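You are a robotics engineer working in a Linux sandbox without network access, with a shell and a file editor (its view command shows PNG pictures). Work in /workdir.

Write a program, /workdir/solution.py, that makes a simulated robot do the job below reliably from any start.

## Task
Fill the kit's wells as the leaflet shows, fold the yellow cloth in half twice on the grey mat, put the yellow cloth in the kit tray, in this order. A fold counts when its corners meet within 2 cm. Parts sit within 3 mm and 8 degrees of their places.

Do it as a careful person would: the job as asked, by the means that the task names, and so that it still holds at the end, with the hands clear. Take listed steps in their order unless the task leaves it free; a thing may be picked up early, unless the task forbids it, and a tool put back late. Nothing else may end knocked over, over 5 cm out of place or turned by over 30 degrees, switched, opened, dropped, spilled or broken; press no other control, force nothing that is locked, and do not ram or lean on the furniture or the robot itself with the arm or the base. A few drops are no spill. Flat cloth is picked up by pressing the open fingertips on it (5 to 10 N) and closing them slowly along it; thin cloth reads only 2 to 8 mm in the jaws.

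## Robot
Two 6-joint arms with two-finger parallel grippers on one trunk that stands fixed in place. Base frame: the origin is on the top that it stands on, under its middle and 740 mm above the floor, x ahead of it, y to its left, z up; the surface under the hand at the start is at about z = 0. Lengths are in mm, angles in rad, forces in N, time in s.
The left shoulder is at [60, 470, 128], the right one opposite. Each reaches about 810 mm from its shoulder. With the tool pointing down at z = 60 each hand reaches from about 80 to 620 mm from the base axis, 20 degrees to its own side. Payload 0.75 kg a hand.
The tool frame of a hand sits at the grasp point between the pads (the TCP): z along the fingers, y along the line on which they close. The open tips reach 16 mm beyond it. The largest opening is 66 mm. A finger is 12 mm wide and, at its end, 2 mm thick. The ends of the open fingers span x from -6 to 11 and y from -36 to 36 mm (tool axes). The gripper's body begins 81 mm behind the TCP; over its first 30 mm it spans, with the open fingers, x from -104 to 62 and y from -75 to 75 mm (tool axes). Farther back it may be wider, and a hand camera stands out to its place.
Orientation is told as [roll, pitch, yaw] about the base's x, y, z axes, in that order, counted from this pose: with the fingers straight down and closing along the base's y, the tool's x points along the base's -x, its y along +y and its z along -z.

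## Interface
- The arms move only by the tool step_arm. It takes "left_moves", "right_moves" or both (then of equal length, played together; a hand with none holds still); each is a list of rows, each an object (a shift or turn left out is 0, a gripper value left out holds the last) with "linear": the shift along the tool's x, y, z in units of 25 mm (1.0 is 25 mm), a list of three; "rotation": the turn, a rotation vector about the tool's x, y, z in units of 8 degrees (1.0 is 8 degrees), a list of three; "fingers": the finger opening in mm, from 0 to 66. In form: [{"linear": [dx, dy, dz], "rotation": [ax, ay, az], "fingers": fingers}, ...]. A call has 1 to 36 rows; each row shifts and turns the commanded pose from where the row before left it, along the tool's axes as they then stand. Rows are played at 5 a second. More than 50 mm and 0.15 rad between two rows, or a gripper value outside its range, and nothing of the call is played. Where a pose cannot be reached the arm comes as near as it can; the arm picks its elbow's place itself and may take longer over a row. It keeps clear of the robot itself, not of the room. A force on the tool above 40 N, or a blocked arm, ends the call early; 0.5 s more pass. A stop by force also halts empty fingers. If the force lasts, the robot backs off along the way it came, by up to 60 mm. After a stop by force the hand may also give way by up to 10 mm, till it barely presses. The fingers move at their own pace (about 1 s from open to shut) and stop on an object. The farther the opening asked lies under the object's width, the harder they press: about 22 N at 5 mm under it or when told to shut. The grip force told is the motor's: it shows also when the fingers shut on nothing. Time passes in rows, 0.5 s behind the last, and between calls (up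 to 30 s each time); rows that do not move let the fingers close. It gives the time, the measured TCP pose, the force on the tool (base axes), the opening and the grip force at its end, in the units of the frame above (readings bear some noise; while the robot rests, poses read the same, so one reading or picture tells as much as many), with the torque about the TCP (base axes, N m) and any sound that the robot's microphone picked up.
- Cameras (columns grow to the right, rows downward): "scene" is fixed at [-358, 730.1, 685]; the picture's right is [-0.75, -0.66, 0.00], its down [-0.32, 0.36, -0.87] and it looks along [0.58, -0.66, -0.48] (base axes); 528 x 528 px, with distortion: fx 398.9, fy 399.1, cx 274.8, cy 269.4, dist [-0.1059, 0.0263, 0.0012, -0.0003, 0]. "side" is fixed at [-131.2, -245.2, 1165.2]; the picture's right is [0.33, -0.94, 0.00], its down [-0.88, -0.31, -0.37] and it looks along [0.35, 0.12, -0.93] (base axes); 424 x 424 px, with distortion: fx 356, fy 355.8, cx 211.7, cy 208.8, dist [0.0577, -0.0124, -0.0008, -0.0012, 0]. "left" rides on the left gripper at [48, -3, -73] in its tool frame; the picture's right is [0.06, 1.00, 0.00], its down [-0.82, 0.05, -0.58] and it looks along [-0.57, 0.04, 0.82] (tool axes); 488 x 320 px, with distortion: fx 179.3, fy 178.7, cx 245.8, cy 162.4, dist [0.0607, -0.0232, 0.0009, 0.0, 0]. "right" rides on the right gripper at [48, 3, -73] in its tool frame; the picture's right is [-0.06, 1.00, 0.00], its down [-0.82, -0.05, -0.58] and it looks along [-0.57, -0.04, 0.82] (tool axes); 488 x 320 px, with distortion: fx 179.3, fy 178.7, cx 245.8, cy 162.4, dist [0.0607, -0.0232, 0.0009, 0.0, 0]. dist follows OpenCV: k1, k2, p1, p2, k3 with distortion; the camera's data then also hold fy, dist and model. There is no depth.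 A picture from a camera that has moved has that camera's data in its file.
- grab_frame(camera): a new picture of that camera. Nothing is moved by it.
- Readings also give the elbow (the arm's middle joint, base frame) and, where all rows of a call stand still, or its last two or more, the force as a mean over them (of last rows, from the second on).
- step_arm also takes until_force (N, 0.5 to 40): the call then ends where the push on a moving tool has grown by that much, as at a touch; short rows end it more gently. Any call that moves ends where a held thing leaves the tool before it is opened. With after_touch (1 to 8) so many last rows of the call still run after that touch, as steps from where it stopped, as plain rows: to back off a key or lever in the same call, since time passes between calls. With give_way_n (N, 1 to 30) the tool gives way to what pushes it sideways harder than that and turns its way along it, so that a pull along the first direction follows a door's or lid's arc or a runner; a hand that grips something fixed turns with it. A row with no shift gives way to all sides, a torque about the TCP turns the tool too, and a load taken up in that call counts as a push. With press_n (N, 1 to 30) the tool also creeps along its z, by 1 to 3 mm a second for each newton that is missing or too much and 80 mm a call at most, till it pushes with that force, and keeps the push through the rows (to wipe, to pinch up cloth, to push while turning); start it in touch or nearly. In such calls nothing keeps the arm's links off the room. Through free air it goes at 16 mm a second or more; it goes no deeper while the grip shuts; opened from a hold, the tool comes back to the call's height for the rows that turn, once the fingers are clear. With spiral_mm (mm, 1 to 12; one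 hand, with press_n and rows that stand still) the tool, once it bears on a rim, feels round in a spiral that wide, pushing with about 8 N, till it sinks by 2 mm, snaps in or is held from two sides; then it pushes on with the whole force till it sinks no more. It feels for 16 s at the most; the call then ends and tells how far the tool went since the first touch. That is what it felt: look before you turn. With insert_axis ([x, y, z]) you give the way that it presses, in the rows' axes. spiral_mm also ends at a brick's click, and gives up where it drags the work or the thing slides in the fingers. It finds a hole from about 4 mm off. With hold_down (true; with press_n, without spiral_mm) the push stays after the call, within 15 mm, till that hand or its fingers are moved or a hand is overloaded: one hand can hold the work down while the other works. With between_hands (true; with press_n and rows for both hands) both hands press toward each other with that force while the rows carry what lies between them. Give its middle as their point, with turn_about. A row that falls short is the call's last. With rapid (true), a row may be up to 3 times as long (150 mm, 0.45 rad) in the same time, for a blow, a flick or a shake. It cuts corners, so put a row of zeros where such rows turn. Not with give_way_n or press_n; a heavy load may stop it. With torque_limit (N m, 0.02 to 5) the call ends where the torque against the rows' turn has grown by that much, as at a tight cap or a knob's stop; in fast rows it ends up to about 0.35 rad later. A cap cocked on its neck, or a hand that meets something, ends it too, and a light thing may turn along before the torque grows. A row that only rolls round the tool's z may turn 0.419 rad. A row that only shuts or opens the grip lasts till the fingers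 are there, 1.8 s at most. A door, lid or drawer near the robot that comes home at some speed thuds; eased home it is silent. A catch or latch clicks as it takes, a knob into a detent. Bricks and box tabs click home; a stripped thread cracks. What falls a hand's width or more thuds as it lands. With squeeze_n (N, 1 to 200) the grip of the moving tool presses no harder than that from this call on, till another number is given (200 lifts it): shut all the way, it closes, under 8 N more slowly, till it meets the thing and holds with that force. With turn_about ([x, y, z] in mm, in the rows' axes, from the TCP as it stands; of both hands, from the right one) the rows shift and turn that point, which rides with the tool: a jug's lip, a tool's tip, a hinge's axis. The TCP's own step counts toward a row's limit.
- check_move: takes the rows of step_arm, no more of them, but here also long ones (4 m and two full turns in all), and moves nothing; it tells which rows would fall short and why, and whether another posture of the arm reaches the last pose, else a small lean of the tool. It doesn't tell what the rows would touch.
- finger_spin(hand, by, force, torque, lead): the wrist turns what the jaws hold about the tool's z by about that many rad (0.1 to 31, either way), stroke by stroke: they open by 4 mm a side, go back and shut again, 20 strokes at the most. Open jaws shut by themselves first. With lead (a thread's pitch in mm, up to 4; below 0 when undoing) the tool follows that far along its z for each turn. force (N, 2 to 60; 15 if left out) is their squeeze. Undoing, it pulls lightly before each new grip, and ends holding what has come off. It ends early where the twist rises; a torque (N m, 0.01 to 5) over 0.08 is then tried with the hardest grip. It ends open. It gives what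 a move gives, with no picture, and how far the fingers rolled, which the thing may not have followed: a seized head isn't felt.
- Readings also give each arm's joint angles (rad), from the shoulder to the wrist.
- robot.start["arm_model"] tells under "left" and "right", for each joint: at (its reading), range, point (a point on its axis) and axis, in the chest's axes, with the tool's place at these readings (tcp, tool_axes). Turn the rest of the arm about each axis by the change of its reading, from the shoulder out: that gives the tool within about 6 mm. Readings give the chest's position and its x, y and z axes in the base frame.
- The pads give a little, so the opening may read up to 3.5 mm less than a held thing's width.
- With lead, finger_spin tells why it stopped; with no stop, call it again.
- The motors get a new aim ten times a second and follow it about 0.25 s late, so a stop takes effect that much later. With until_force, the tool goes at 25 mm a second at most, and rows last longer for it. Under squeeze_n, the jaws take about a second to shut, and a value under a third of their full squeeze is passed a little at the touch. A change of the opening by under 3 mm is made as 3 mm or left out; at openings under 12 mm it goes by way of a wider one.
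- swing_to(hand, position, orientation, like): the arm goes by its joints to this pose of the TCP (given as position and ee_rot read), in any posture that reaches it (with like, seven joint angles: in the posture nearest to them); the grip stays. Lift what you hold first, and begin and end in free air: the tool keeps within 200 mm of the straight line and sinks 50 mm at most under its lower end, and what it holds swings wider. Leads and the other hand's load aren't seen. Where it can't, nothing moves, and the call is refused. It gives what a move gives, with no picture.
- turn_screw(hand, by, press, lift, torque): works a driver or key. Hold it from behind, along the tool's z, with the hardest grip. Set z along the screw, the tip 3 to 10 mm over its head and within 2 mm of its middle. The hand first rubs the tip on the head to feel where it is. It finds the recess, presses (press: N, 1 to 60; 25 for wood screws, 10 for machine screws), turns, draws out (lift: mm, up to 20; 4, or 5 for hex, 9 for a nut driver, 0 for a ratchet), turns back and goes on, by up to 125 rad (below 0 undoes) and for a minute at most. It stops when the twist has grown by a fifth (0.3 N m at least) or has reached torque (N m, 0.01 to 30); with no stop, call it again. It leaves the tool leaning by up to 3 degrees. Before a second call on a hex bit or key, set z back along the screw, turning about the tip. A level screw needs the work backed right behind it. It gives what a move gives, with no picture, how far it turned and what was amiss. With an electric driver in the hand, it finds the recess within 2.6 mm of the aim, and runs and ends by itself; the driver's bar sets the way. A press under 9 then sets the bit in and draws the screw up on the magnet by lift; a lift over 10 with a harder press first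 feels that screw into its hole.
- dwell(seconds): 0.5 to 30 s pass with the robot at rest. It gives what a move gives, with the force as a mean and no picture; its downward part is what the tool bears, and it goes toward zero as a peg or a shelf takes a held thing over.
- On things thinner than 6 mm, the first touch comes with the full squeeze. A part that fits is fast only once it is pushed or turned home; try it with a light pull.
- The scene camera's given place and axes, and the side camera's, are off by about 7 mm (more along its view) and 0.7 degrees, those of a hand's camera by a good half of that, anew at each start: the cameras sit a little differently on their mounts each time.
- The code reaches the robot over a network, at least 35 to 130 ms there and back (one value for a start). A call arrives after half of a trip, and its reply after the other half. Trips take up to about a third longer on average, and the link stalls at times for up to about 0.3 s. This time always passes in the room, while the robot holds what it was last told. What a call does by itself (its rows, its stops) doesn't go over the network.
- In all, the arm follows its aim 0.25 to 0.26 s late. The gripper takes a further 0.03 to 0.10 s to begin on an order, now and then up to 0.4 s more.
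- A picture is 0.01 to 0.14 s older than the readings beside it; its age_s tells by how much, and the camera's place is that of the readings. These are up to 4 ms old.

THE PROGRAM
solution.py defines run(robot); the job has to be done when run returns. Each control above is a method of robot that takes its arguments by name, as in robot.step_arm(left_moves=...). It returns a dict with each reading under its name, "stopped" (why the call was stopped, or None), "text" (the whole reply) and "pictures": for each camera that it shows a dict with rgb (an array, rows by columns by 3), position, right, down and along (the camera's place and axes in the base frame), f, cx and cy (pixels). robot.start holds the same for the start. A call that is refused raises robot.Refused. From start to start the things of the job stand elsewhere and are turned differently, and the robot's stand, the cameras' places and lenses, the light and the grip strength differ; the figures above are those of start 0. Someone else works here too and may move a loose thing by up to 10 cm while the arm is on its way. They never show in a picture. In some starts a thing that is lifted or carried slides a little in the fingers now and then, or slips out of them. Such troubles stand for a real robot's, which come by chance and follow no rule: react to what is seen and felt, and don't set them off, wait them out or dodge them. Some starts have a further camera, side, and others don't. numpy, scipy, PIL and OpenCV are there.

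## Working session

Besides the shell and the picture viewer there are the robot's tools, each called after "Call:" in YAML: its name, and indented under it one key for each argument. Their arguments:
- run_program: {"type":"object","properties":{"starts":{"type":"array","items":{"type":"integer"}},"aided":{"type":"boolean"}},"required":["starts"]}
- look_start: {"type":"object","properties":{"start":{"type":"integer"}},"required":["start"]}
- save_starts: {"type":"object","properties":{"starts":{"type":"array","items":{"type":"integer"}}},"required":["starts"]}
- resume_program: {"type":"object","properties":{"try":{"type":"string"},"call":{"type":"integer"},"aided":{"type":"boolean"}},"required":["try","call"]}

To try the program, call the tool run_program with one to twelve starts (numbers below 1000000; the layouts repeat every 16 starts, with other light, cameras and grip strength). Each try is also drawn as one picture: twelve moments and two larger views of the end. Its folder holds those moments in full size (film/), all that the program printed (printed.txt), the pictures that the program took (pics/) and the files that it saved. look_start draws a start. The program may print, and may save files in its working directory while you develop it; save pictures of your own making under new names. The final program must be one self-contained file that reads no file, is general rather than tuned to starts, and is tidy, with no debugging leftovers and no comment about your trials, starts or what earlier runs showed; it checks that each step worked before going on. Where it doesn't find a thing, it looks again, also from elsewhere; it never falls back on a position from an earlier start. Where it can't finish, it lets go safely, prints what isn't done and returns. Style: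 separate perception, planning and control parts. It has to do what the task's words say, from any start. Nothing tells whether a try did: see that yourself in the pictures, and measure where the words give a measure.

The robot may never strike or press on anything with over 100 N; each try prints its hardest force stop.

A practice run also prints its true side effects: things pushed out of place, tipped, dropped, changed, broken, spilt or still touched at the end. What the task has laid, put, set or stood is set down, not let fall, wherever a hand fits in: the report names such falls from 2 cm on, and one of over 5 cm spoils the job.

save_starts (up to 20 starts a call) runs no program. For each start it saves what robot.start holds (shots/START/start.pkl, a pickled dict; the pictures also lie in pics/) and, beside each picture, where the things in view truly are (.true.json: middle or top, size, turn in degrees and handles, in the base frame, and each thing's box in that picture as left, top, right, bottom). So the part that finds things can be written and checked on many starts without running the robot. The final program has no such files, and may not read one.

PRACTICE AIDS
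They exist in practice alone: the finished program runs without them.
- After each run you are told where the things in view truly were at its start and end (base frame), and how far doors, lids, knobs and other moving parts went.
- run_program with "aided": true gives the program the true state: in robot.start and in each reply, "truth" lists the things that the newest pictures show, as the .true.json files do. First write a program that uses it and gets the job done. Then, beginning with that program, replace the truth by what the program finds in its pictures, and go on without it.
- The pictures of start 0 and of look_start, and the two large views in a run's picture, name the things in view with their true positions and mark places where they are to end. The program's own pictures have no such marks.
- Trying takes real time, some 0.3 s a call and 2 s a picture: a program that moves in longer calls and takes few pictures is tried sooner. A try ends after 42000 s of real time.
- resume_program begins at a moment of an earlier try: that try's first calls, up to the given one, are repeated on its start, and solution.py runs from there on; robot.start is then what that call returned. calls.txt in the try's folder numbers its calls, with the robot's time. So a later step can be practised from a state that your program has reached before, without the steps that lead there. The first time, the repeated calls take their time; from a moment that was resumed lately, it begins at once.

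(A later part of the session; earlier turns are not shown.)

View /tmp/s.png

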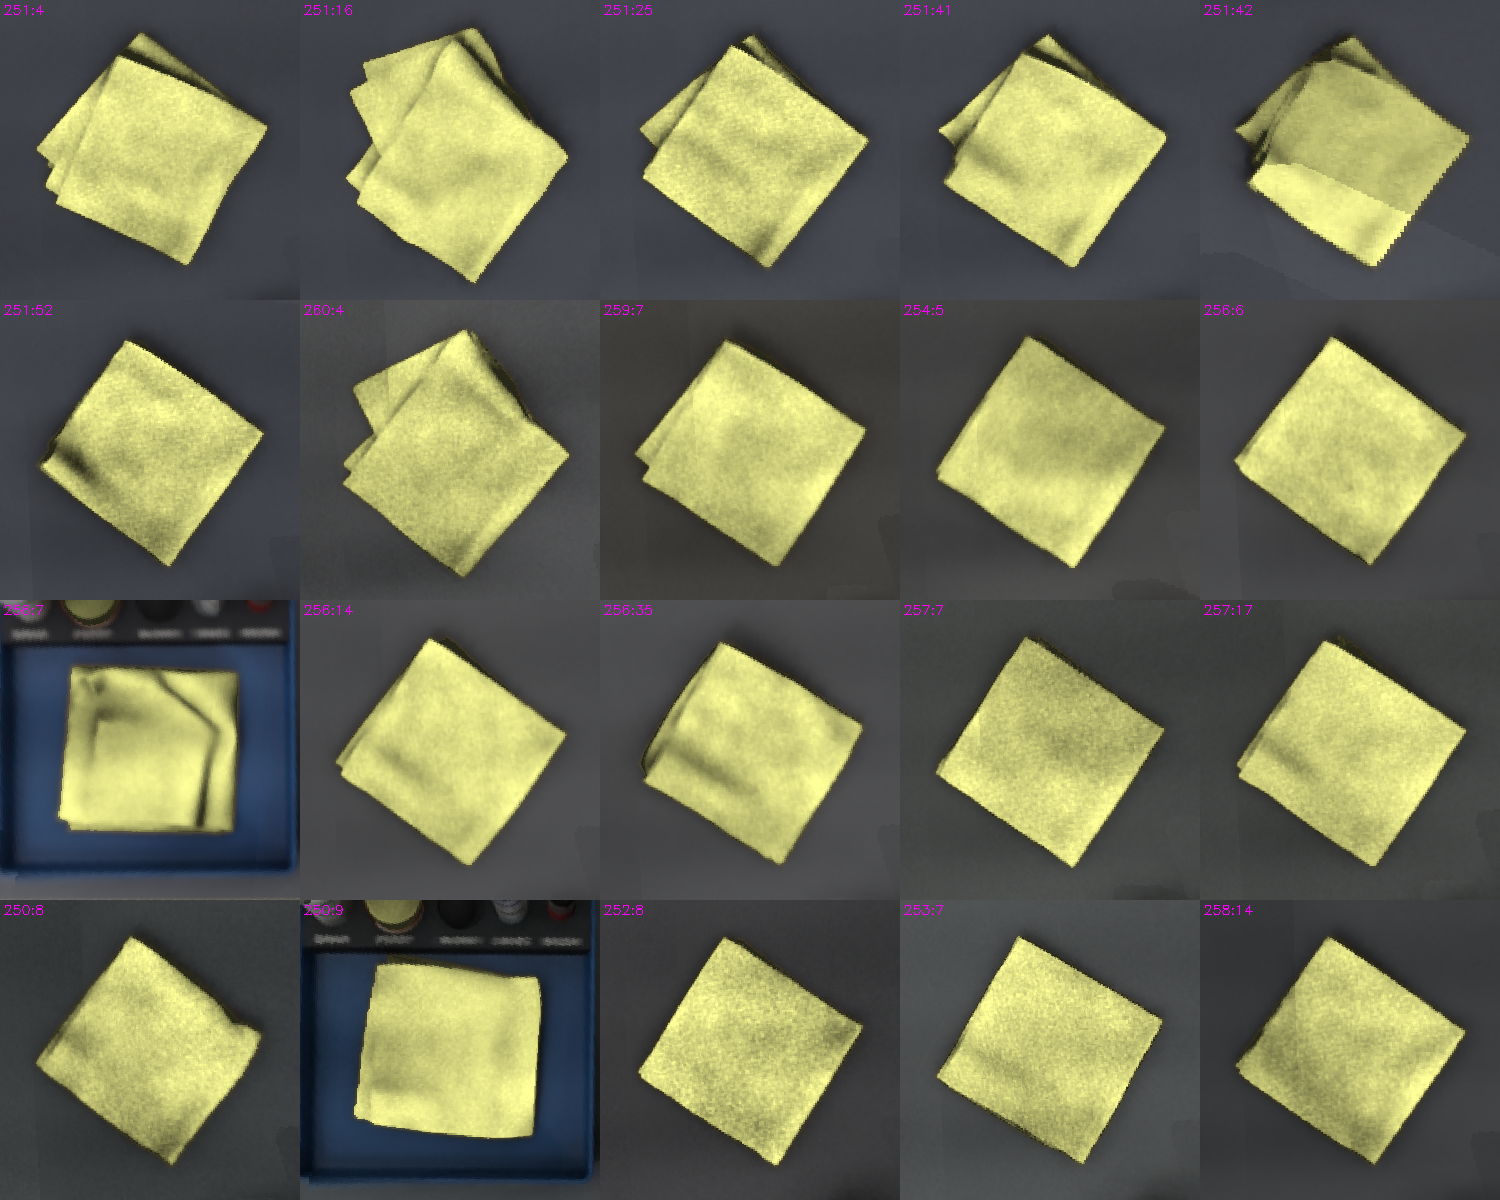

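```bash
cd /workdir; cat dev/accept.py; echo ------; cat dev/packets.py; echo ------; cat dev/f2tab.py; echo -----; cat dev/job.py; echo ----; cat dev/ab.py
```

```text
import re,glob,sys,ast
import numpy as np
rows={'second fold':[], 'stow':[]}
for run in sys.argv[1:]:
    for f in sorted(glob.glob(f'runs/{run}_start*/log.txt')):
        for l in open(f):
            m=re.search(r"RESULT (second fold|stow) pairs (\[[^]]*\]) C (\[\[.*?\]\]) (\S+) \| seen (\d+) (\[[^]]*\]) (\S+) (\S+) (\w+)",l)
            if m:
                C=np.array(ast.literal_eval(m[3])); d2=np.linalg.norm((C[:,None]-C)[...,:2],axis=-1).max()
                rows[m[1]].append((max(ast.literal_eval(m[2])),round(d2),f.split('/')[1],int(m[5]),ast.literal_eval(m[6]),float(m[7]),float(m[8]),m[9]))
for k,v in rows.items():
    print(k,len(v))
    for r in sorted(v):
        if r[0]<45: print('  ',*r)
------
"""outlines of all second folds with their truth -> /tmp/packets.pkl"""
import sys; sys.path.insert(0,'/workdir/dev')
from orth import *
out=[]
for run in sorted(sum((glob.glob(f'/workdir/runs/{r}_start*') for r in sys.argv[1:]),[])):
    run=run.split('/')[-1]
    try: L,sc,vs=calibrated(run)
    except Exception as e: print(run,e); continue
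    off=L['keep']['off']
    for tag,a,b in L['keep'].get('looks',[]):
        if tag=='second fold':
            t=L['calls'][b-1]['truth']['yellow cloth']; C=off(np.array(t['own_corners'])); mid=off(np.array(t['centre'])); V=[v for v in vs if a<=v.index<b]
            if pdist(C).max()<45:
                o=Outline(V,sc,at_height(mid,0),400,2); o.mask=o.unseen=None
                out.append((run,C,o,top(V,C.mean(0),40,.4))); print(run,pdist(C).max().round(1),o.shape()[2].round(1),flush=True)
    del L,vs
pickle.dump(out,open('/tmp/packets.pkl','wb'))
------
import re,glob,sys,ast,numpy as np
np.set_printoptions(linewidth=200)
for f in sorted(sum((glob.glob(f'/workdir/runs/{r}_start*/log.txt') for r in sys.argv[1:]),[])):
    pin=None; g=[]
    for l in open(f):
        if 'MOVE second fold' in l: g=[]; pin=None; mv=re.findall(r"'(left|right)': \(array\([^)]*\), array\(\[([^\]]*)\]",l); lean={n:round(np.degrees(np.arccos(-float(v.split(',')[2])/100))) for n,v in mv}
        if 'touch r' in l: touch=l.split('touch r')[1].strip()
        if 'pinched' in l: g.append(re.findall(r'([lr]) (-?\d+)N gap ([\d.]+)',l))
        m=re.search(r'second fold pinch (\[\[.*?\]\]) (\[\[.*?\]\]) (\[.*?\]) ([\d.]+)',l)
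        if m: pin=[ast.literal_eval(x) for x in m.groups()]
        m=re.search(r'RESULT second fold pairs (\[.*?\]) C (\[\[.*?\]\]) ([\d.]+) \| seen \d+ (.*)',l)
        if m and pin:
            pairs,C,top=[ast.literal_eval(x) for x in m.groups()[:3]]; C=np.array(C); P,H=np.array(pin[0]),np.array(pin[1])
            o=np.lexsort((-P[:,2],P[:,0]<0)); P=P[o]; C=C[o]   # +x: T,B ; -x: T,B
            Tb,Bb,Tt,Bt=C
            print(f.split('/')[-2].replace('_start',' '),f'{pairs[-1]:3d}','asymT/B',P[0,0]+P[2,0]-2*H[0,0],P[1,0]+P[3,0]-2*H[0,0],'rot',P[1,1]-P[3,1],'lenT/B',P[0,0]-P[2,0],P[1,0]-P[3,0],'z',H[:,2],'g',g[0][0][2],pin[2],'lean',lean['right'],lean['left'],'| halves',(Bt-Bb)[:2],'Tt',(Tt-Bt)[:2],'Tb',(Tb-Bb)[:2],'top',int(top),m.group(4))
-----
"""the whole job under the harness: logs the truth beside what the program sees"""
import os,re
from harness import *
from prog import *
START=int(re.search(r'start(\d+)',os.getcwd()).group(1)) if 'start' in os.getcwd() else 0
def ints(a): return np.round(a).astype(int).tolist()
class TimeUp(BaseException): pass
def apart(r):
    C=r.corners(); return np.sort(norm(C[:,None]-C)[np.triu_indices(4,1)])
def hooks(r,cap=1e9,after=None):
    """after(r,cloth) runs after each look"""
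    r.keep.update(looks=[],snaps=[]); survey0=P.survey; make0=P.Cloth.make; r.move=r.made=None
    def survey(d):
        scene,o=survey0(d); tc=r.truth['kit tray']['centre']; r.off=scene.tray*placed(tc[0],tc[1],0).inverse(); r.d=d
        r.keep.update(arms=d.arms,scene=scene,off=r.off); return scene,o
    def make(c,move): r.move=move; make0(c,move); r.made=move
    def which(c):
        dist=norm((r.off(r.corners())-c.tip)[:,:2]); return f'c{dist.argmin()}@{dist.min():.0f} m{c.merit:.2f}'
    def looked(c,n):
        idx=[i for i,x in enumerate(r.calls) if x['name']=='grab_frame'][-n]; C=r.off(r.corners()); t=r.truth['yellow cloth']; s,sk,st=c.outline.shape()
        m=r.made; r.made=None; kind=m.kind if m else 'none'; r.keep['looks'].append((kind,idx,len(r.calls)))
        seen=('| seen',round(c.outline.area/900),ints(s),round(sk/DEG,1),round(st,1),'ok' if c.outline.has_form(c.form) else 'not')
        if kind in ('first fold','second fold','smooth','stow'):
            end,way=(np.mean([s.poses[i](TIP) for s in m.sweeps.values()],0) for i in (-1,-2)); laid=placed(*end[:2],bearing(end-way))
            r.say('RESULT',kind,'pairs',ints(apart(r)),'C',ints(laid.inverse()(C)),t['top_z'],*seen)
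        else: r.say('LOOK',kind,n,ints(C),ints(apart(r)),t['lies_open'],t['top_z'],*seen)
        if after: after(r,c,kind)
        if r.time>cap and (c.form==0 or c.spoilt): raise TimeUp
    def snap(tag):
        m=r.move; sw=m.sweeps
        if not (tag in ('second fold pinch','clasp down','smooth pinch','stow pinch','smooth land') or (tag.endswith('pinch') and not m.force)): return
        n0=len(r.calls); [r.d.look(n) for n in (min(sw),'scene')]; r.keep['snaps'].append((tag,n0,len(r.calls))); C=r.off(r.corners())
        if m.kind=='second fold':
            a,b=(sw[n].poses[1 if tag.endswith(('tent','down','sunk','pinch')) else -1](TIP) for n in ('left','right')); f=line_across(a,b)[0]
        elif m.kind in ('smooth','stow'):
            p=r.d.hands['right'].pose; f=placed(*p(TIP)[:2],bearing(-sw['right'].side*p.R[:,1]))
        else: f=Pose()
        r.say(tag,ints(f.inverse()(C)),[ints(f.inverse()(r.d.hands[n].pose(TIP))) for n in sorted(sw)],[r.d.hands[n].gap for n in sorted(sw)],r.truth['yellow cloth']['top_z'])
    P.survey,P.Cloth.make,P.WHICH,P.LOOKED,P.SNAP=survey,make,which,looked,snap
def job(cap=1e9,after=None,before=None):
    def body(r):
        hooks(r,cap,after)
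        if before: before(r)
        P.print=lambda *a: (r.say('PRINT',*a),print(*a))
        try: P.run(r)
        except TimeUp: r.say('time up')
    return harnessed(body)
----
"""paired second-fold trials from a resumed moment; each resume pops one variant from exps/queue.txt"""
from bench import *
def pop():
    L=open('/workdir/exps/queue.txt').read().splitlines(); open('/workdir/exps/queue.txt','w').write('\n'.join(L[1:])); return L[0] if L else 'pass'
def revive(r,start,state):
    arms,scene,*rest=pickle.load(open(state,'rb'))
    scene.parts={[q for q in PARTS if q.name==p.name][0]:v for p,v in scene.parts.items()}; scene.seated=[q for q in PARTS if q.name in [p.name for p in scene.seated]]
    class R: pass
    R.start=pickle.load(open(f'/workdir/shots/{start}/start.pkl','rb')); d=Driver(R); d.robot=r; d.arms=arms
    for n,h in d.hands.items(): h.arm=arms[n]
    d.take(r.dwell(seconds=0.5))
    for n in d.hands: d.synchronise(n)
    r.grab_frame(camera='scene'); tc=r.truth['kit tray']['centre']; r.off=scene.tray*placed(tc[0],tc[1],0).inverse(); r.d=d
    r.keep.update(arms=arms,scene=scene,off=r.off,looks=[],snaps=[])
    return (d,scene,*rest)
V=dict(off={'left':0,'right':0},force=8,gap=44)
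def trial(start,state):
    def body(r):
        variant=pop(); exec(variant,globals()); r.say('VARIANT',variant)
        d,scene,o=revive(r,start,state); fs=P.folding_stops
        def stops(line,spots,place,way):
            S=fs(line,spots,place,way)
            for n in S:
                for s in S[n][:2]: s.point=s.point+V['off'][n]*line.R[:,0]
            return S
        P.folding_stops=stops
        move=next(ClothPlanner(d.arms,scene).second_folds(o,0)); g=Grips(d,scene); sw=move.sweeps; move.force=V['force']; sw['right'].gap=V['gap']
        f0=line_across(*(sw[n].poses[1](TIP) for n in ('left','right')))[0]
        r.say('before',ints(f0.inverse()(r.off(r.corners()))))
        def snap(tag):
            n0=len(r.calls); r.grab_frame(camera='scene')
            if tag.endswith(('down','pinch')): d.look('left')
            r.keep['snaps'].append((tag,n0,len(r.calls)))
            f=PACKET_PLACES[0] if tag.endswith(('land','left','hang')) else f0
            if tag.endswith('land'): note_order(r)
            r.say(tag,ints(f.inverse()(r.off(r.corners()))),[ints(f.inverse()(d.hands[n].pose(TIP))) for n in sorted(sw)],[d.hands[n].gap for n in sorted(sw)],r.truth['yellow cloth']['top_z'])
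        P.SNAP=snap
        g.driver.move({n:s.poses[0].shifted(HOVER*Z) for n,s in sw.items()},gaps={n:s.gap for n,s in sw.items()})
        g.lay(move); stack(r,variant)
        [d.look(n) for n in sw]
    return harnessed(body)
def landing(start,state):
    """from the hang on; V['legs'] = where to stop and log"""
    def body(r):
        variant=pop(); exec(variant,globals()); r.say('VARIANT',variant)
        d,scene,o=revive(r,start,state); g=Grips(d,scene); line,half=middle_line(o,o.long_way(gate_of(scene).R[:,0])); place=PACKET_PLACES[0]
        stops=folding_stops(line*Pose(ARCH_DRAW*Y),{"right":half-ARCH_INSETS["right"],"left":ARCH_INSETS["left"]-half},place,P.PACKET_WAY)
        move=next(ClothPlanner(d.arms,scene).second_folds(o,0)); sw=move.sweeps; r.order=V.get('order',[0,3,2,1])
        for n in sw:
            for k,(shift,tilt) in V.get(n,{}).items():
                p=sw[n].poses[k]; sw[n].poses[k]=(Pose(p(TIP))*Pose([0,0,0],rotation(tilt*DEG*place.R[:,1]))*Pose(-p(TIP))*p).shifted(place.R@np.array(shift,float))
        def log(tag):
            r.grab_frame(camera='scene'); C=place.inverse()(r.off(r.corners()))
            r.say(tag,round(pdist(C).max(),1),'T1-B1',ints(C[0]-C[1]),ints(C),[ints(place.inverse()(d.hands[n].pose(TIP))) for n in sorted(sw)],[d.hands[n].gap for n in sorted(sw)],r.truth['yellow cloth']['top_z'])
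        log('hang'); k=3
        for end in V.get('legs',[])+[len(sw['left'].poses)]:
            d.move({n:s.poses[k:end] for n,s in sw.items()},speed=V.get('speed',105)); log(f'stop{end-4}'); k=end
        d.settle({n:s.poses[-1] for n,s in sw.items()},tolerance=1.5,tries=2,upright=1); log('land')
        for tag,steps in V.get('after',[]):
            base={n:d.hands[n].goal for n in sw}
            d.move({n:[base[n].shifted(place.R@np.array(s[n] if isinstance(s,dict) else s,float)) for s in steps] for n in sw},speed=V.get('speed2',80)); log(tag)
        g.let_go(sw,V.get('draw',14)); log('left'); d.look('left')
    return harnessed(body)
def arch(start,state,order=(0,1,2,3)):
    """from the raised arch on"""
    def body(r):
        variant=pop(); exec(variant,globals()); r.say('VARIANT',variant)
        d,scene,o=revive(r,start,state); g=Grips(d,scene); place=PACKET_PLACES[0]; line,half=middle_line(o,o.long_way(gate_of(scene).R[:,0]))
        sw=next(ClothPlanner(d.arms,scene).second_folds(o,0)).sweeps; L=sw['left']
        L.poses[1]=L.poses[1].shifted(line.R@[V['off']['left'],V.get('inset',0),V.get('up',0)]); L.poses[2:]=[p.shifted(V.get('inset',0)*unit(R(TIP)-p(TIP))) for p,R in zip(L.poses[2:],sw['right'].poses[2:])]
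        f0=line_across(*(sw[n].poses[1](TIP) for n in ('left','right')))[0]
        def log(tag,f=place):
            r.grab_frame(camera='scene'); C=f.inverse()(r.off(r.corners()))[list(order)]
            r.say(tag,round(pdist(C).max(),1),'T1-B1',ints(C[0]-C[1]),ints(C),[ints(f.inverse()(d.hands[n].pose(TIP))) for n in sorted(sw)],[d.hands[n].gap for n in sorted(sw)],r.truth['yellow cloth']['top_z'])
        d.move({'left':L.poses[1]},speed=50,gaps={'left':V.get('open',62)}); d.settle({'left':L.poses[1]},tolerance=1.5,tries=2,upright=1)
        if V.get('fast'): d.grip({'left':0})
        else: d.shut_slowly(['left'])
        log('pinch',f0)
        g.carry(sw,slice(1,4)); log('hang'); g.carry(sw,slice(4,None)); d.settle({n:s.poses[-1] for n,s in sw.items()},tolerance=1.5,tries=2,upright=1); log('land')
        g.let_go(sw,V.get('draw',14)); log('left'); d.look('left')
    return harnessed(body)
```

```bash
cd /workdir; python3 dev/accept.py 039 040 041 042 043 044 2>&1 | cut -c1-110; ls runs | cut -c1-3 | uniq | tail -22 | tr '\n' ' '
```

```text
second fold 80
   7 4 042_start186 25 [147, 150, 150, 153] 2.8 3.1 ok
   7 5 042_start184 25 [149, 150, 150, 153] 1.4 1.6 ok
   8 8 040_start154 25 [149, 149, 152, 153] 0.6 3.4 ok
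   10 5 041_start168 25 [149, 149, 151, 153] 2.0 2.0 ok
   10 6 042_start175 25 [147, 148, 150, 152] 1.9 1.6 ok
   10 9 041_start166 25 [146, 149, 152, 155] 2.1 4.4 ok
   11 7 040_start159 25 [147, 148, 151, 152] 1.8 2.3 ok
   12 10 041_start167 25 [148, 149, 151, 155] 2.0 2.8 ok
   12 12 043_start187 25 [150, 151, 154, 154] 3.0 4.8 ok
   13 13 040_start160 25 [146, 151, 152, 154] 2.5 4.1 ok
   13 13 042_start179 25 [148, 152, 152, 155] 3.5 3.7 ok
   14 13 039_start148 25 [148, 150, 150, 153] 2.3 2.4 ok
   14 13 040_start160 25 [148, 149, 152, 155] 1.9 2.5 ok
   14 13 041_start168 25 [148, 150, 151, 151] 2.4 3.1 ok
   14 13 043_start189 25 [147, 150, 151, 154] 1.7 3.1 ok
   14 14 040_start162 25 [147, 151, 153, 153] 1.6 2.6 ok
   15 10 041_start174 25 [146, 151, 151, 152] 1.5 3.4 ok
   15 12 043_start195 25 [149, 149, 153, 153] 1.9 10.0 not
   15 14 040_start155 25 [147, 150, 152, 154] 2.4 2.9 ok
   16 15 040_start151 25 [148, 150, 152, 158] 3.4 7.0 ok
   16 15 040_start157 25 [151, 151, 152, 154] 1.6 3.5 ok
   16 15 041_start170 25 [145, 152, 153, 153] 2.9 3.9 ok
   16 15 041_start174 25 [147, 149, 152, 153] 1.7 2.1 ok
   16 15 042_start183 25 [146, 151, 152, 153] 2.4 4.0 ok
   16 15 043_start197 25 [146, 150, 150, 154] 3.3 2.7 ok
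   16 15 044_start210 25 [145, 148, 151, 154] 2.8 2.5 ok
   16 16 039_start146 25 [145, 152, 153, 153] 2.1 3.0 ok
   16 16 040_start155 25 [149, 149, 150, 160] 2.4 6.5 not
   16 16 040_start161 25 [146, 151, 152, 152] 2.6 3.2 ok
   16 16 041_start165 25 [148, 149, 152, 152] 1.2 2.3 ok
   16 16 041_start173 25 [148, 149, 151, 152] 2.5 2.8 ok
   16 16 042_start181 25 [148, 151, 153, 153] 1.9 3.2 ok
   16 16 043_start192 26 [144, 154, 157, 159] 5.0 7.8 not
   16 17 040_start151 25 [148, 150, 152, 156] 1.3 4.7 ok
   17 14 039_start143 25 [146, 150, 151, 154] 2.9 3.5 ok
   17 16 040_start159 25 [147, 150, 151, 155] 3.0 3.0 ok
   17 16 041_start164 26 [147, 151, 154, 158] 3.8 8.6 ok
   17 17 039_start140 25 [148, 152, 152, 155] 1.7 4.9 ok
   17 17 040_start162 25 [146, 149, 152, 152] 2.6 3.9 ok
   18 17 039_start144 24 [144, 149, 150, 151] 4.3 3.9 ok
   18 17 044_start206 25 [148, 149, 151, 154] 1.9 6.5 ok
   18 18 041_start170 25 [146, 149, 150, 153] 3.5 2.9 ok
   18 18 043_start198 25 [148, 148, 152, 156] 1.2 3.6 ok
   19 16 041_start167 25 [147, 150, 151, 152] 2.2 3.4 ok
   19 17 042_start176 25 [147, 149, 151, 152] 1.2 2.9 ok
   19 18 039_start147 25 [150, 151, 151, 156] 2.0 3.7 ok
   19 18 044_start199 26 [148, 153, 156, 163] 3.8 9.3 not
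   19 19 043_start188 26 [145, 151, 152, 162] 3.4 7.8 ok
   19 20 039_start141 26 [147, 151, 151, 163] 3.8 8.6 ok
   20 19 040_start158 25 [147, 150, 154, 156] 3.6 5.1 ok
   20 19 042_start177 25 [145, 150, 151, 155] 2.6 5.9 ok
   20 20 039_start150 26 [150, 151, 152, 157] 1.5 6.6 ok
   20 20 040_start156 25 [146, 151, 151, 152] 3.2 3.3 ok
   21 19 042_start182 26 [150, 151, 152, 158] 2.7 7.3 ok
   21 21 039_start149 27 [148, 153, 160, 162] 4.1 11.4 ok
   21 21 040_start156 25 [145, 151, 152, 159] 4.2 8.8 not
   21 21 043_start193 25 [147, 147, 151, 160] 3.7 6.0 ok
   22 21 042_start185 25 [146, 150, 151, 151] 3.3 3.0 ok
   22 22 040_start158 26 [148, 153, 154, 159] 4.6 12.7 not
   24 20 042_start180 25 [146, 151, 151, 155] 2.0 7.0 ok
   24 23 041_start163 25 [146, 147, 151, 154] 3.0 6.3 ok
   25 24 041_start166 25 [147, 147, 158, 159] 4.4 11.9 ok
   25 25 043_start190 26 [142, 153, 159, 164] 7.2 12.9 not
   26 26 044_start205 26 [149, 151, 152, 166] 4.1 8.6 not
   29 28 042_start179 26 [144, 149, 158, 166] 7.5 12.7 not
   29 29 042_start178 25 [145, 148, 151, 167] 6.7 9.1 not
   32 30 041_start169 25 [147, 151, 151, 151] 2.1 3.8 ok
   36 36 044_start207 26 [148, 149, 152, 166] 3.4 8.6 not
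   38 37 041_start171 26 [144, 145, 165, 168] 10.9 17.7 not
   39 38 044_start209 26 [139, 151, 156, 181] 9.4 15.4 not
   41 41 039_start142 25 [145, 150, 153, 159] 4.1 6.9 ok
   42 41 040_start152 26 [143, 145, 169, 177] 12.9 22.8 not
stow 34
   5 2 042_start186 24 [147, 148, 149, 150] 1.4 2.3 ok
   7 5 039_start146 24 [145, 146, 147, 150] 1.4 1.7 ok
   8 7 040_start162 24 [146, 147, 149, 150] 1.7 2.0 ok
   8 7 041_start168 24 [145, 147, 147, 149] 2.0 1.9 ok
   9 3 040_start159 24 [146, 147, 147, 150] 1.4 1.6 ok
   9 4 042_start175 24 [146, 147, 148, 149] 1.7 1.8 ok
   9 5 039_start144 24 [146, 146, 147, 149] 1.8 2.7 ok
   9 6 041_start167 24 [146, 147, 149, 149] 1.3 1.5 ok
   9 7 039_start148 24 [146, 146, 150, 152] 2.3 2.5 ok
   9 7 041_start170 24 [145, 146, 148, 152] 3.3 2.6 ok
   9 8 041_start174 24 [145, 147, 148, 150] 1.2 1.9 ok
   9 8 042_start179 25 [147, 149, 149, 150] 1.0 2.0 ok
   9 9 040_start160 24 [146, 148, 148, 149] 1.0 2.5 ok
   10 7 042_start183 24 [147, 148, 148, 150] 1.5 2.1 ok
   10 9 040_start159 24 [145, 146, 150, 151] 1.9 2.9 ok
   10 9 041_start165 24 [147, 147, 147, 149] 0.6 1.4 ok
   12 6 042_start185 24 [146, 147, 147, 149] 1.8 2.4 ok
   12 9 042_start176 25 [147, 148, 150, 150] 2.2 2.0 ok
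   12 10 039_start147 25 [145, 149, 149, 154] 3.2 2.9 ok
   12 11 042_start180 24 [145, 146, 150, 152] 2.3 4.0 ok
   12 11 042_start181 25 [146, 149, 150, 150] 1.5 2.6 ok
   13 6 039_start143 24 [145, 146, 147, 148] 1.3 2.6 ok
   13 13 042_start177 25 [144, 148, 150, 153] 2.6 3.7 ok
   14 13 039_start150 25 [145, 149, 151, 158] 3.3 4.5 ok
   15 5 041_start174 24 [144, 146, 149, 150] 2.2 2.3 ok
   15 13 042_start182 25 [146, 147, 151, 157] 3.2 3.9 ok
   21 21 042_start184 25 [144, 147, 151, 158] 4.7 9.6 not
   30 29 041_start173 25 [142, 145, 154, 159] 5.8 11.1 not
   30 30 039_start140 24 [142, 143, 147, 162] 5.2 4.8 ok
   31 31 039_start142 25 [142, 144, 160, 161] 7.2 11.1 ok
   36 36 041_start166 25 [145, 147, 149, 170] 6.9 4.2 not
   39 39 039_start149 26 [141, 147, 163, 170] 8.4 19.5 not
   41 40 039_start141 26 [141, 146, 162, 165] 7.6 14.9 ok
039 040 041 042 043 044 045 047 048 049 050 051 052 053 054 055 056 057 058 059 060 061 
```

```bash
cd /workdir; python3 dev/f2tab.py 039 040 041 042 043 044 2>&1 | sed -e 's/ lenT.B [0-9]* [0-9]*//' | cut -c1-175 | sort -k3,3n
```

```text
042 184   7 asymT/B -3 -3 rot 2 z [16 24] g 4.4 [4.7, 4.2] lean 14 22 | halves [ 0 -1] Tt [ 0 -2] Tb [4 0] top 14 [149, 150, 150, 153] 1.4 1.6 ok
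042 186   7 asymT/B 1 -1 rot -1 z [14 16] g 4.8 [6.0, 4.8] lean 22 0 | halves [ 2 -1] Tt [0 0] Tb [2 3] top 13 [147, 150, 150, 153] 2.8 3.1 ok
040 154   8 asymT/B 0 -3 rot -4 z [ 8 20] g 4.8 [5.2, 4.6] lean 22 0 | halves [-1  2] Tt [ 7 -4] Tb [6 0] top 19 [149, 149, 152, 153] 0.6 3.4 ok
041 166  10 asymT/B -2 6 rot -3 z [11 22] g 4.8 [4.6, 4.8] lean 22 0 | halves [ 7 -1] Tt [-9 -2] Tb [ 7 -3] top 23 [146, 149, 152, 155] 2.1 4.4 ok
041 168  10 asymT/B 4 -1 rot 4 z [13 20] g 5.4 [5.7, 5.4] lean 28 22 | halves [ 1 -2] Tt [3 2] Tb [ 5 -2] top 13 [149, 149, 151, 153] 2.0 2.0 ok
042 175  10 asymT/B -8 -11 rot 0 z [16 18] g 4.8 [6.2, 4.8] lean 22 0 | halves [-3 -1] Tt [ 2 -1] Tb [3 1] top 13 [147, 148, 150, 152] 1.9 1.6 ok
040 159  11 asymT/B -4 -5 rot 0 z [11 20] g 4.6 [5.1, 4.4] lean 22 0 | halves [-2  0] Tt [ 3 -2] Tb [5 2] top 13 [147, 148, 151, 152] 1.8 2.3 ok
041 167  12 asymT/B -11 -8 rot -2 z [16 16] g 6.4 [5.9, 6.2] lean 22 0 | halves [-1 -1] Tt [ 3 -3] Tb [9 0] top 19 [148, 149, 151, 155] 2.0 2.8 ok
043 187  12 asymT/B -6 -6 rot -7 z [11 19] g 6.1 [3.4, 1.8] lean 28 0 | halves [-4  1] Tt [ 3 -3] Tb [ 7 -3] top 20 [150, 151, 154, 154] 3.0 4.8 ok
040 160  13 asymT/B -3 1 rot 6 z [14 23] g 2.9 [4.8, 2.9] lean 22 0 | halves [ 1 -8] Tt [-3  4] Tb [11 -2] top 17 [146, 151, 152, 154] 2.5 4.1 ok
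042 179  13 asymT/B -10 1 rot -2 z [15 25] g 3.1 [5.5, 3.1] lean 22 0 | halves [0 4] Tt [ 3 -4] Tb [13  2] top 16 [148, 152, 152, 155] 3.5 3.7 ok
040 160  14 asymT/B -2 -10 rot 1 z [ 7 17] g 3.4 [4.8, 2.9] lean 22 0 | halves [-7 -3] Tt [6 0] Tb [ 6 -5] top 16 [148, 149, 152, 155] 1.9 2.5 ok
040 162  14 asymT/B -5 -5 rot 0 z [10 16] g 3.6 [4.9, 3.2] lean 14 8 | halves [-1 -3] Tt [ 5 -3] Tb [12  1] top 17 [147, 151, 153, 153] 1.6 2.6 ok
041 168  14 asymT/B -2 0 rot 0 z [15 15] g 7.0 [6.2, 4.9] lean 22 22 | halves [-2  2] Tt [0 0] Tb [11  3] top 18 [148, 150, 151, 151] 2.4 3.1 ok
043 189  14 asymT/B 3 -3 rot -7 z [11 18] g 4.8 [4.4, 4.8] lean 22 0 | halves [-3  0] Tt [6 1] Tb [10 -2] top 16 [147, 150, 151, 154] 1.7 3.1 ok
040 155  15 asymT/B -6 -4 rot -7 z [14 16] g 4.1 [4.8, 3.0] lean 22 0 | halves [-4  3] Tt [ 5 -2] Tb [10  0] top 16 [147, 150, 152, 154] 2.4 2.9 ok
041 174  15 asymT/B -4 -5 rot -3 z [12 17] g 3.1 [6.0, 3.1] lean 22 8 | halves [0 1] Tt [2 1] Tb [10 -2] top 17 [146, 151, 151, 152] 1.5 3.4 ok
043 195  15 asymT/B -2 1 rot 1 z [10 16] g 2.3 [4.8, 2.3] lean 28 0 | halves [ 7 -2] Tt [-9  4] Tb [ 7 -6] top 21 [149, 149, 153, 153] 1.9 10.0 not
040 151  16 asymT/B 0 -7 rot -3 z [13 22] g 5.2 [4.8, 5.2] lean 22 0 | halves [ 1 -4] Tt [ 5 -6] Tb [14 -9] top 24 [148, 150, 152, 156] 1.3 4.7 ok
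040 151  16 asymT/B 3 -4 rot -6 z [ 8 23] g 5.2 [4.4, 5.2] lean 22 0 | halves [-6  3] Tt [2 1] Tb [ 8 -2] top 20 [148, 150, 152, 158] 3.4 7.0 ok
040 155  16 asymT/B -4 -1 rot -2 z [10 18] g 5.2 [4.8, 5.2] lean 28 0 | halves [-5  2] Tt [14 -8] Tb [10 -1] top 21 [149, 149, 150, 160] 2.4 6.5 not
040 157  16 asymT/B 2 -4 rot -1 z [13 17] g 4.5 [3.9, 4.5] lean 22 0 | halves [-3 -2] Tt [6 3] Tb [12 -2] top 18 [151, 151, 152, 154] 1.6 3.5 ok
040 161  16 asymT/B 4 3 rot 4 z [11 22] g 4.4 [4.8, 4.0] lean 22 0 | halves [-7 -5] Tt [3 0] Tb [ 9 -1] top 27 [146, 151, 152, 152] 2.6 3.2 ok
041 165  16 asymT/B -1 0 rot 2 z [15 23] g 3.1 [4.2, 3.1] lean 22 0 | halves [-5 -3] Tt [1 1] Tb [11 -3] top 20 [148, 149, 152, 152] 1.2 2.3 ok
041 170  16 asymT/B 5 -1 rot -7 z [12 15] g 3.4 [4.2, 3.1] lean 22 0 | halves [-4  1] Tt [4 1] Tb [11 -2] top 20 [145, 152, 153, 153] 2.9 3.9 ok
041 173  16 asymT/B 3 -2 rot 2 z [14 20] g 4.2 [4.6, 4.0] lean 22 0 | halves [ 0 -4] Tt [5 2] Tb [16 -4] top 17 [148, 149, 151, 152] 2.5 2.8 ok
041 174  16 asymT/B 0 -6 rot 1 z [14 23] g 2.9 [4.2, 2.9] lean 22 8 | halves [-5 -2] Tt [ 4 -4] Tb [10  1] top 20 [147, 149, 152, 153] 1.7 2.1 ok
042 181  16 asymT/B -12 -7 rot -6 z [15 23] g 4.1 [4.1, 3.2] lean 22 0 | halves [-4  4] Tt [ 3 -5] Tb [12  3] top 17 [148, 151, 153, 153] 1.9 3.2 ok
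042 183  16 asymT/B -7 1 rot -4 z [11 17] g 4.6 [5.0, 4.3] lean 22 0 | halves [1 1] Tt [ 2 -1] Tb [15 -2] top 18 [146, 151, 152, 153] 2.4 4.0 ok
043 192  16 asymT/B 4 -8 rot -1 z [14 25] g 3.4 [4.8, 3.4] lean 22 0 | halves [-1 -5] Tt [13 -5] Tb [9 0] top 20 [144, 154, 157, 159] 5.0 7.8 not
043 197  16 asymT/B -6 -2 rot -8 z [11 21] g 4.3 [4.6, 4.2] lean 22 0 | halves [ 0 -3] Tt [ 6 -1] Tb [15 -3] top 19 [146, 150, 150, 154] 3.3 2.7 ok
044 210  16 asymT/B -7 -6 rot -10 z [10 15] g 3.9 [4.4, 3.9] lean 28 0 | halves [ 0 -4] Tt [4 2] Tb [13  4] top 18 [145, 148, 151, 154] 2.8 2.5 ok
040 159  17 asymT/B -12 -7 rot -4 z [ 8 22] g 3.0 [4.4, 3.0] lean 22 0 | halves [-3  2] Tt [5 0] Tb [13 -1] top 18 [147, 150, 151, 155] 3.0 3.0 ok
040 162  17 asymT/B -7 -4 rot -2 z [14 19] g 3.7 [4.8, 3.6] lean 14 22 | halves [-3  1] Tt [8 1] Tb [14 -3] top 21 [146, 149, 152, 152] 2.6 3.9 ok
041 164  17 asymT/B 3 -1 rot -2 z [15 18] g 5.0 [4.3, 4.6] lean 22 0 | halves [ 0 -1] Tt [ 12 -10] Tb [7 2] top 26 [147, 151, 154, 158] 3.8 8.6 ok
041 170  18 asymT/B -1 -1 rot -7 z [13 17] g 2.9 [3.6, 2.9] lean 22 0 | halves [-3  3] Tt [ 4 -1] Tb [15 -1] top 22 [146, 149, 150, 153] 3.5 2.9 ok
043 198  18 asymT/B 1 -2 rot -1 z [11 23] g 3.7 [4.8, 3.7] lean 14 8 | halves [-2 -3] Tt [10  0] Tb [16 -4] top 22 [148, 148, 152, 156] 1.2 3.6 ok
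044 206  18 asymT/B -2 15 rot 9 z [12 14] g 3.9 [3.9, 3.9] lean 14 22 | halves [ 8 -5] Tt [-10  11] Tb [10 -6] top 18 [148, 149, 151, 154] 1.9 6.5 ok
041 167  19 asymT/B -17 -2 rot -1 z [13 15] g 5.3 [4.6, 5.1] lean 22 0 | halves [ 0 -4] Tt [0 4] Tb [15 -4] top 19 [147, 150, 151, 152] 2.2 3.4 ok
042 176  19 asymT/B -9 -3 rot -3 z [11 19] g 3.1 [4.5, 3.0] lean 22 0 | halves [-5  3] Tt [ 0 -1] Tb [12  1] top 19 [147, 149, 151, 152] 1.2 2.9 ok
043 188  19 asymT/B 4 -5 rot -5 z [12 19] g 3.8 [4.0, 3.5] lean 22 0 | halves [-1 -2] Tt [18 -5] Tb [16 -3] top 27 [145, 151, 152, 162] 3.4 7.8 ok
044 199  19 asymT/B -6 -9 rot -2 z [14 17] g 4.8 [4.5, 4.8] lean 22 0 | halves [-3 -4] Tt [ 14 -10] Tb [13 -4] top 27 [148, 153, 156, 163] 3.8 9.3 not
040 156  20 asymT/B -10 -1 rot -5 z [13 24] g 3.1 [4.9, 3.1] lean 22 0 | halves [-6  4] Tt [ 5 -4] Tb [14  2] top 18 [146, 151, 151, 152] 3.2 3.3 ok
040 158  20 asymT/B -9 -5 rot -11 z [ 8 18] g 3.6 [4.6, 3.6] lean 28 0 | halves [0 3] Tt [ 3 -2] Tb [17 -5] top 17 [147, 150, 154, 156] 3.6 5.1 ok
042 177  20 asymT/B -8 -8 rot -7 z [12 14] g 3.7 [4.8, 3.7] lean 28 0 | halves [-8  4] Tt [2 2] Tb [10 -3] top 20 [145, 150, 151, 155] 2.6 5.9 ok
040 156  21 asymT/B -1 -3 rot -5 z [ 7 17] g 3.1 [4.3, 3.1] lean 22 0 | halves [-12  10] Tt [2 2] Tb [7 1] top 21 [145, 151, 152, 159] 4.2 8.8 not
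042 182  21 asymT/B -8 -7 rot -7 z [11 15] g 6.7 [4.8, 4.4] lean 22 0 | halves [-10   5] Tt [4 2] Tb [ 8 -2] top 19 [150, 151, 152, 158] 2.7 7.3 ok
043 193  21 asymT/B -1 18 rot 4 z [14 15] g 5.5 [3.9, 5.1] lean 22 0 | halves [17 -7] Tt [-21   4] Tb [12 -6] top 28 [147, 147, 151, 160] 3.7 6.0 ok
040 158  22 asymT/B -10 -4 rot -1 z [10 16] g 6.6 [4.3, 3.6] lean 28 0 | halves [-2  4] Tt [-15   6] Tb [ 2 -1] top 23 [148, 153, 154, 159] 4.6 12.7 not
042 185  22 asymT/B -7 0 rot -4 z [12 24] g 3.4 [5.3, 3.1] lean 14 22 | halves [ 1 -5] Tt [-1 -1] Tb [15  9] top 23 [146, 150, 151, 151] 3.3 3.0 ok
041 163  24 asymT/B 8 2 rot 1 z [13 21] g 6.2 [4.7, 3.1] lean 22 0 | halves [-2 -6] Tt [10 -8] Tb [6 9] top 29 [146, 147, 151, 154] 3.0 6.3 ok
042 180  24 asymT/B -7 -5 rot -4 z [14 14] g 3.6 [4.7, 3.4] lean 22 0 | halves [-4  1] Tt [-2  1] Tb [13 -5] top 22 [146, 151, 151, 155] 2.0 7.0 ok
041 166  25 asymT/B -10 -4 rot -4 z [15 20] g 3.6 [4.0, 2.3] lean 22 0 | halves [1 2] Tt [-6  3] Tb [17 -5] top 32 [147, 147, 158, 159] 4.4 11.9 ok
043 190  25 asymT/B 7 -3 rot 3 z [12 18] g 2.4 [4.4, 2.4] lean 14 14 | halves [ 1 -8] Tt [18 -8] Tb [15  0] top 25 [142, 153, 159, 164] 7.2 12.9 not
044 205  26 asymT/B 0 -8 rot -4 z [16 21] g 4.6 [4.2, 4.6] lean 22 0 | halves [-3  1] Tt [18 -6] Tb [21 -9] top 26 [149, 151, 152, 166] 4.1 8.6 not
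042 178  29 asymT/B 16 -1 rot 5 z [14 15] g 4.5 [4.5, 2.2] lean 14 8 | halves [-8  0] Tt [1 4] Tb [-28   6] top 22 [145, 148, 151, 167] 6.7 9.1 not
042 179  29 asymT/B 12 8 rot 5 z [11 20] g 5.5 [10.5, 4.7] lean 22 0 | halves [ 13 -14] Tt [ 9 -4] Tb [ 8 -2] top 19 [144, 149, 158, 166] 7.5 12.7 not
041 169  32 asymT/B 0 -19 rot 21 z [12 25] g 5.5 [5.1, 5.5] lean 14 22 | halves [-23 -19] Tt [ 2 -1] Tb [ -3 -23] top 22 [147, 151, 151, 151] 2.1 3.8 ok
044 207  36 asymT/B -1 -4 rot -9 z [11 17] g 4.6 [5.2, 4.4] lean 22 0 | halves [0 0] Tt [ 17 -11] Tb [35  8] top 30 [148, 149, 152, 166] 3.4 8.6 not
041 171  38 asymT/B 24 23 rot 17 z [14 16] g 4.8 [4.2, 4.5] lean 28 0 | halves [ 29 -20] Tt [ 1 -2] Tb [11 -6] top 26 [144, 145, 165, 168] 10.9 17.7 not
044 209  39 asymT/B 8 18 rot 13 z [13 20] g 3.2 [8.6, 1.8] lean 22 0 | halves [ 25 -29] Tt [-3  4] Tb [17  1] top 17 [139, 151, 156, 181] 9.4 15.4 not
040 152  42 asymT/B 15 26 rot 22 z [ 8 28] g 1.9 [7.4, 1.9] lean 22 22 | halves [ 34 -21] Tt [ 1 -1] Tb [24 -8] top 25 [143, 145, 169, 177] 12.9 22.8 not
044 203  46 asymT/B 24 25 rot 10 z [11 16] g 4.6 [4.3, 4.3] lean 28 0 | halves [ 37 -17] Tt [ 5 -3] Tb [18 -4] top 25 [145, 146, 167, 170] 11.3 18.8 not
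044 200  52 asymT/B 33 33 rot 35 z [13 18] g 6.9 [4.2, 5.2] lean 28 22 | halves [ 34 -40] Tt [0 2] Tb [ 9 -1] top 22 [141, 145, 156, 190] 13.3 16.6 not
042 181  55 asymT/B -36 -30 rot -18 z [13 24] g 4.2 [5.3, 4.1] lean 22 0 | halves [-36  19] Tt [ 8 -6] Tb [16  1] top 16 [145, 148, 170, 177] 11.2 17.2 not
042 180  95 asymT/B 6 0 rot -2 z [11 16] g 3.8 [8.8, 3.2] lean 22 0 | halves [-2  2] Tt [ 58 -75] Tb [ 46 -65] top 26 [141, 144, 167, 182] 18.9 38.3 not
043 194 119 asymT/B 17 23 rot 14 z [11 20] g 4.5 [8.7, 4.2] lean 8 22 | halves [-15  -8] Tt [ 73 -94] Tb [ 42 -86] top 32 [134, 142, 177, 210] 26.9 47.2 not
044 201 132 asymT/B 3 -2 rot -2 z [13 17] g 4.6 [8.2, 4.4] lean 22 8 | halves [-2 -1] Tt [  54 -119] Tb [  53 -120] top 33 [134, 144, 178, 202] 28.6 44.4 not
043 196 133 asymT/B 10 -3 rot -1 z [13 20] g 5.0 [8.5, 4.5] lean 14 8 | halves [-54  27] Tt [  66 -116] Tb [  0 -82] top 30 [138, 142, 173, 195] 24.2 40.2 not
044 208 203 asymT/B -30 1 rot 6 z [13 16] g 3.2 [2.0, 2.0] lean 28 0 | halves [-86  81] Tt [ -17 -175] Tb [ -78 -122] top 37 [135, 149, 189, 265] 36.3 21.3 not
```

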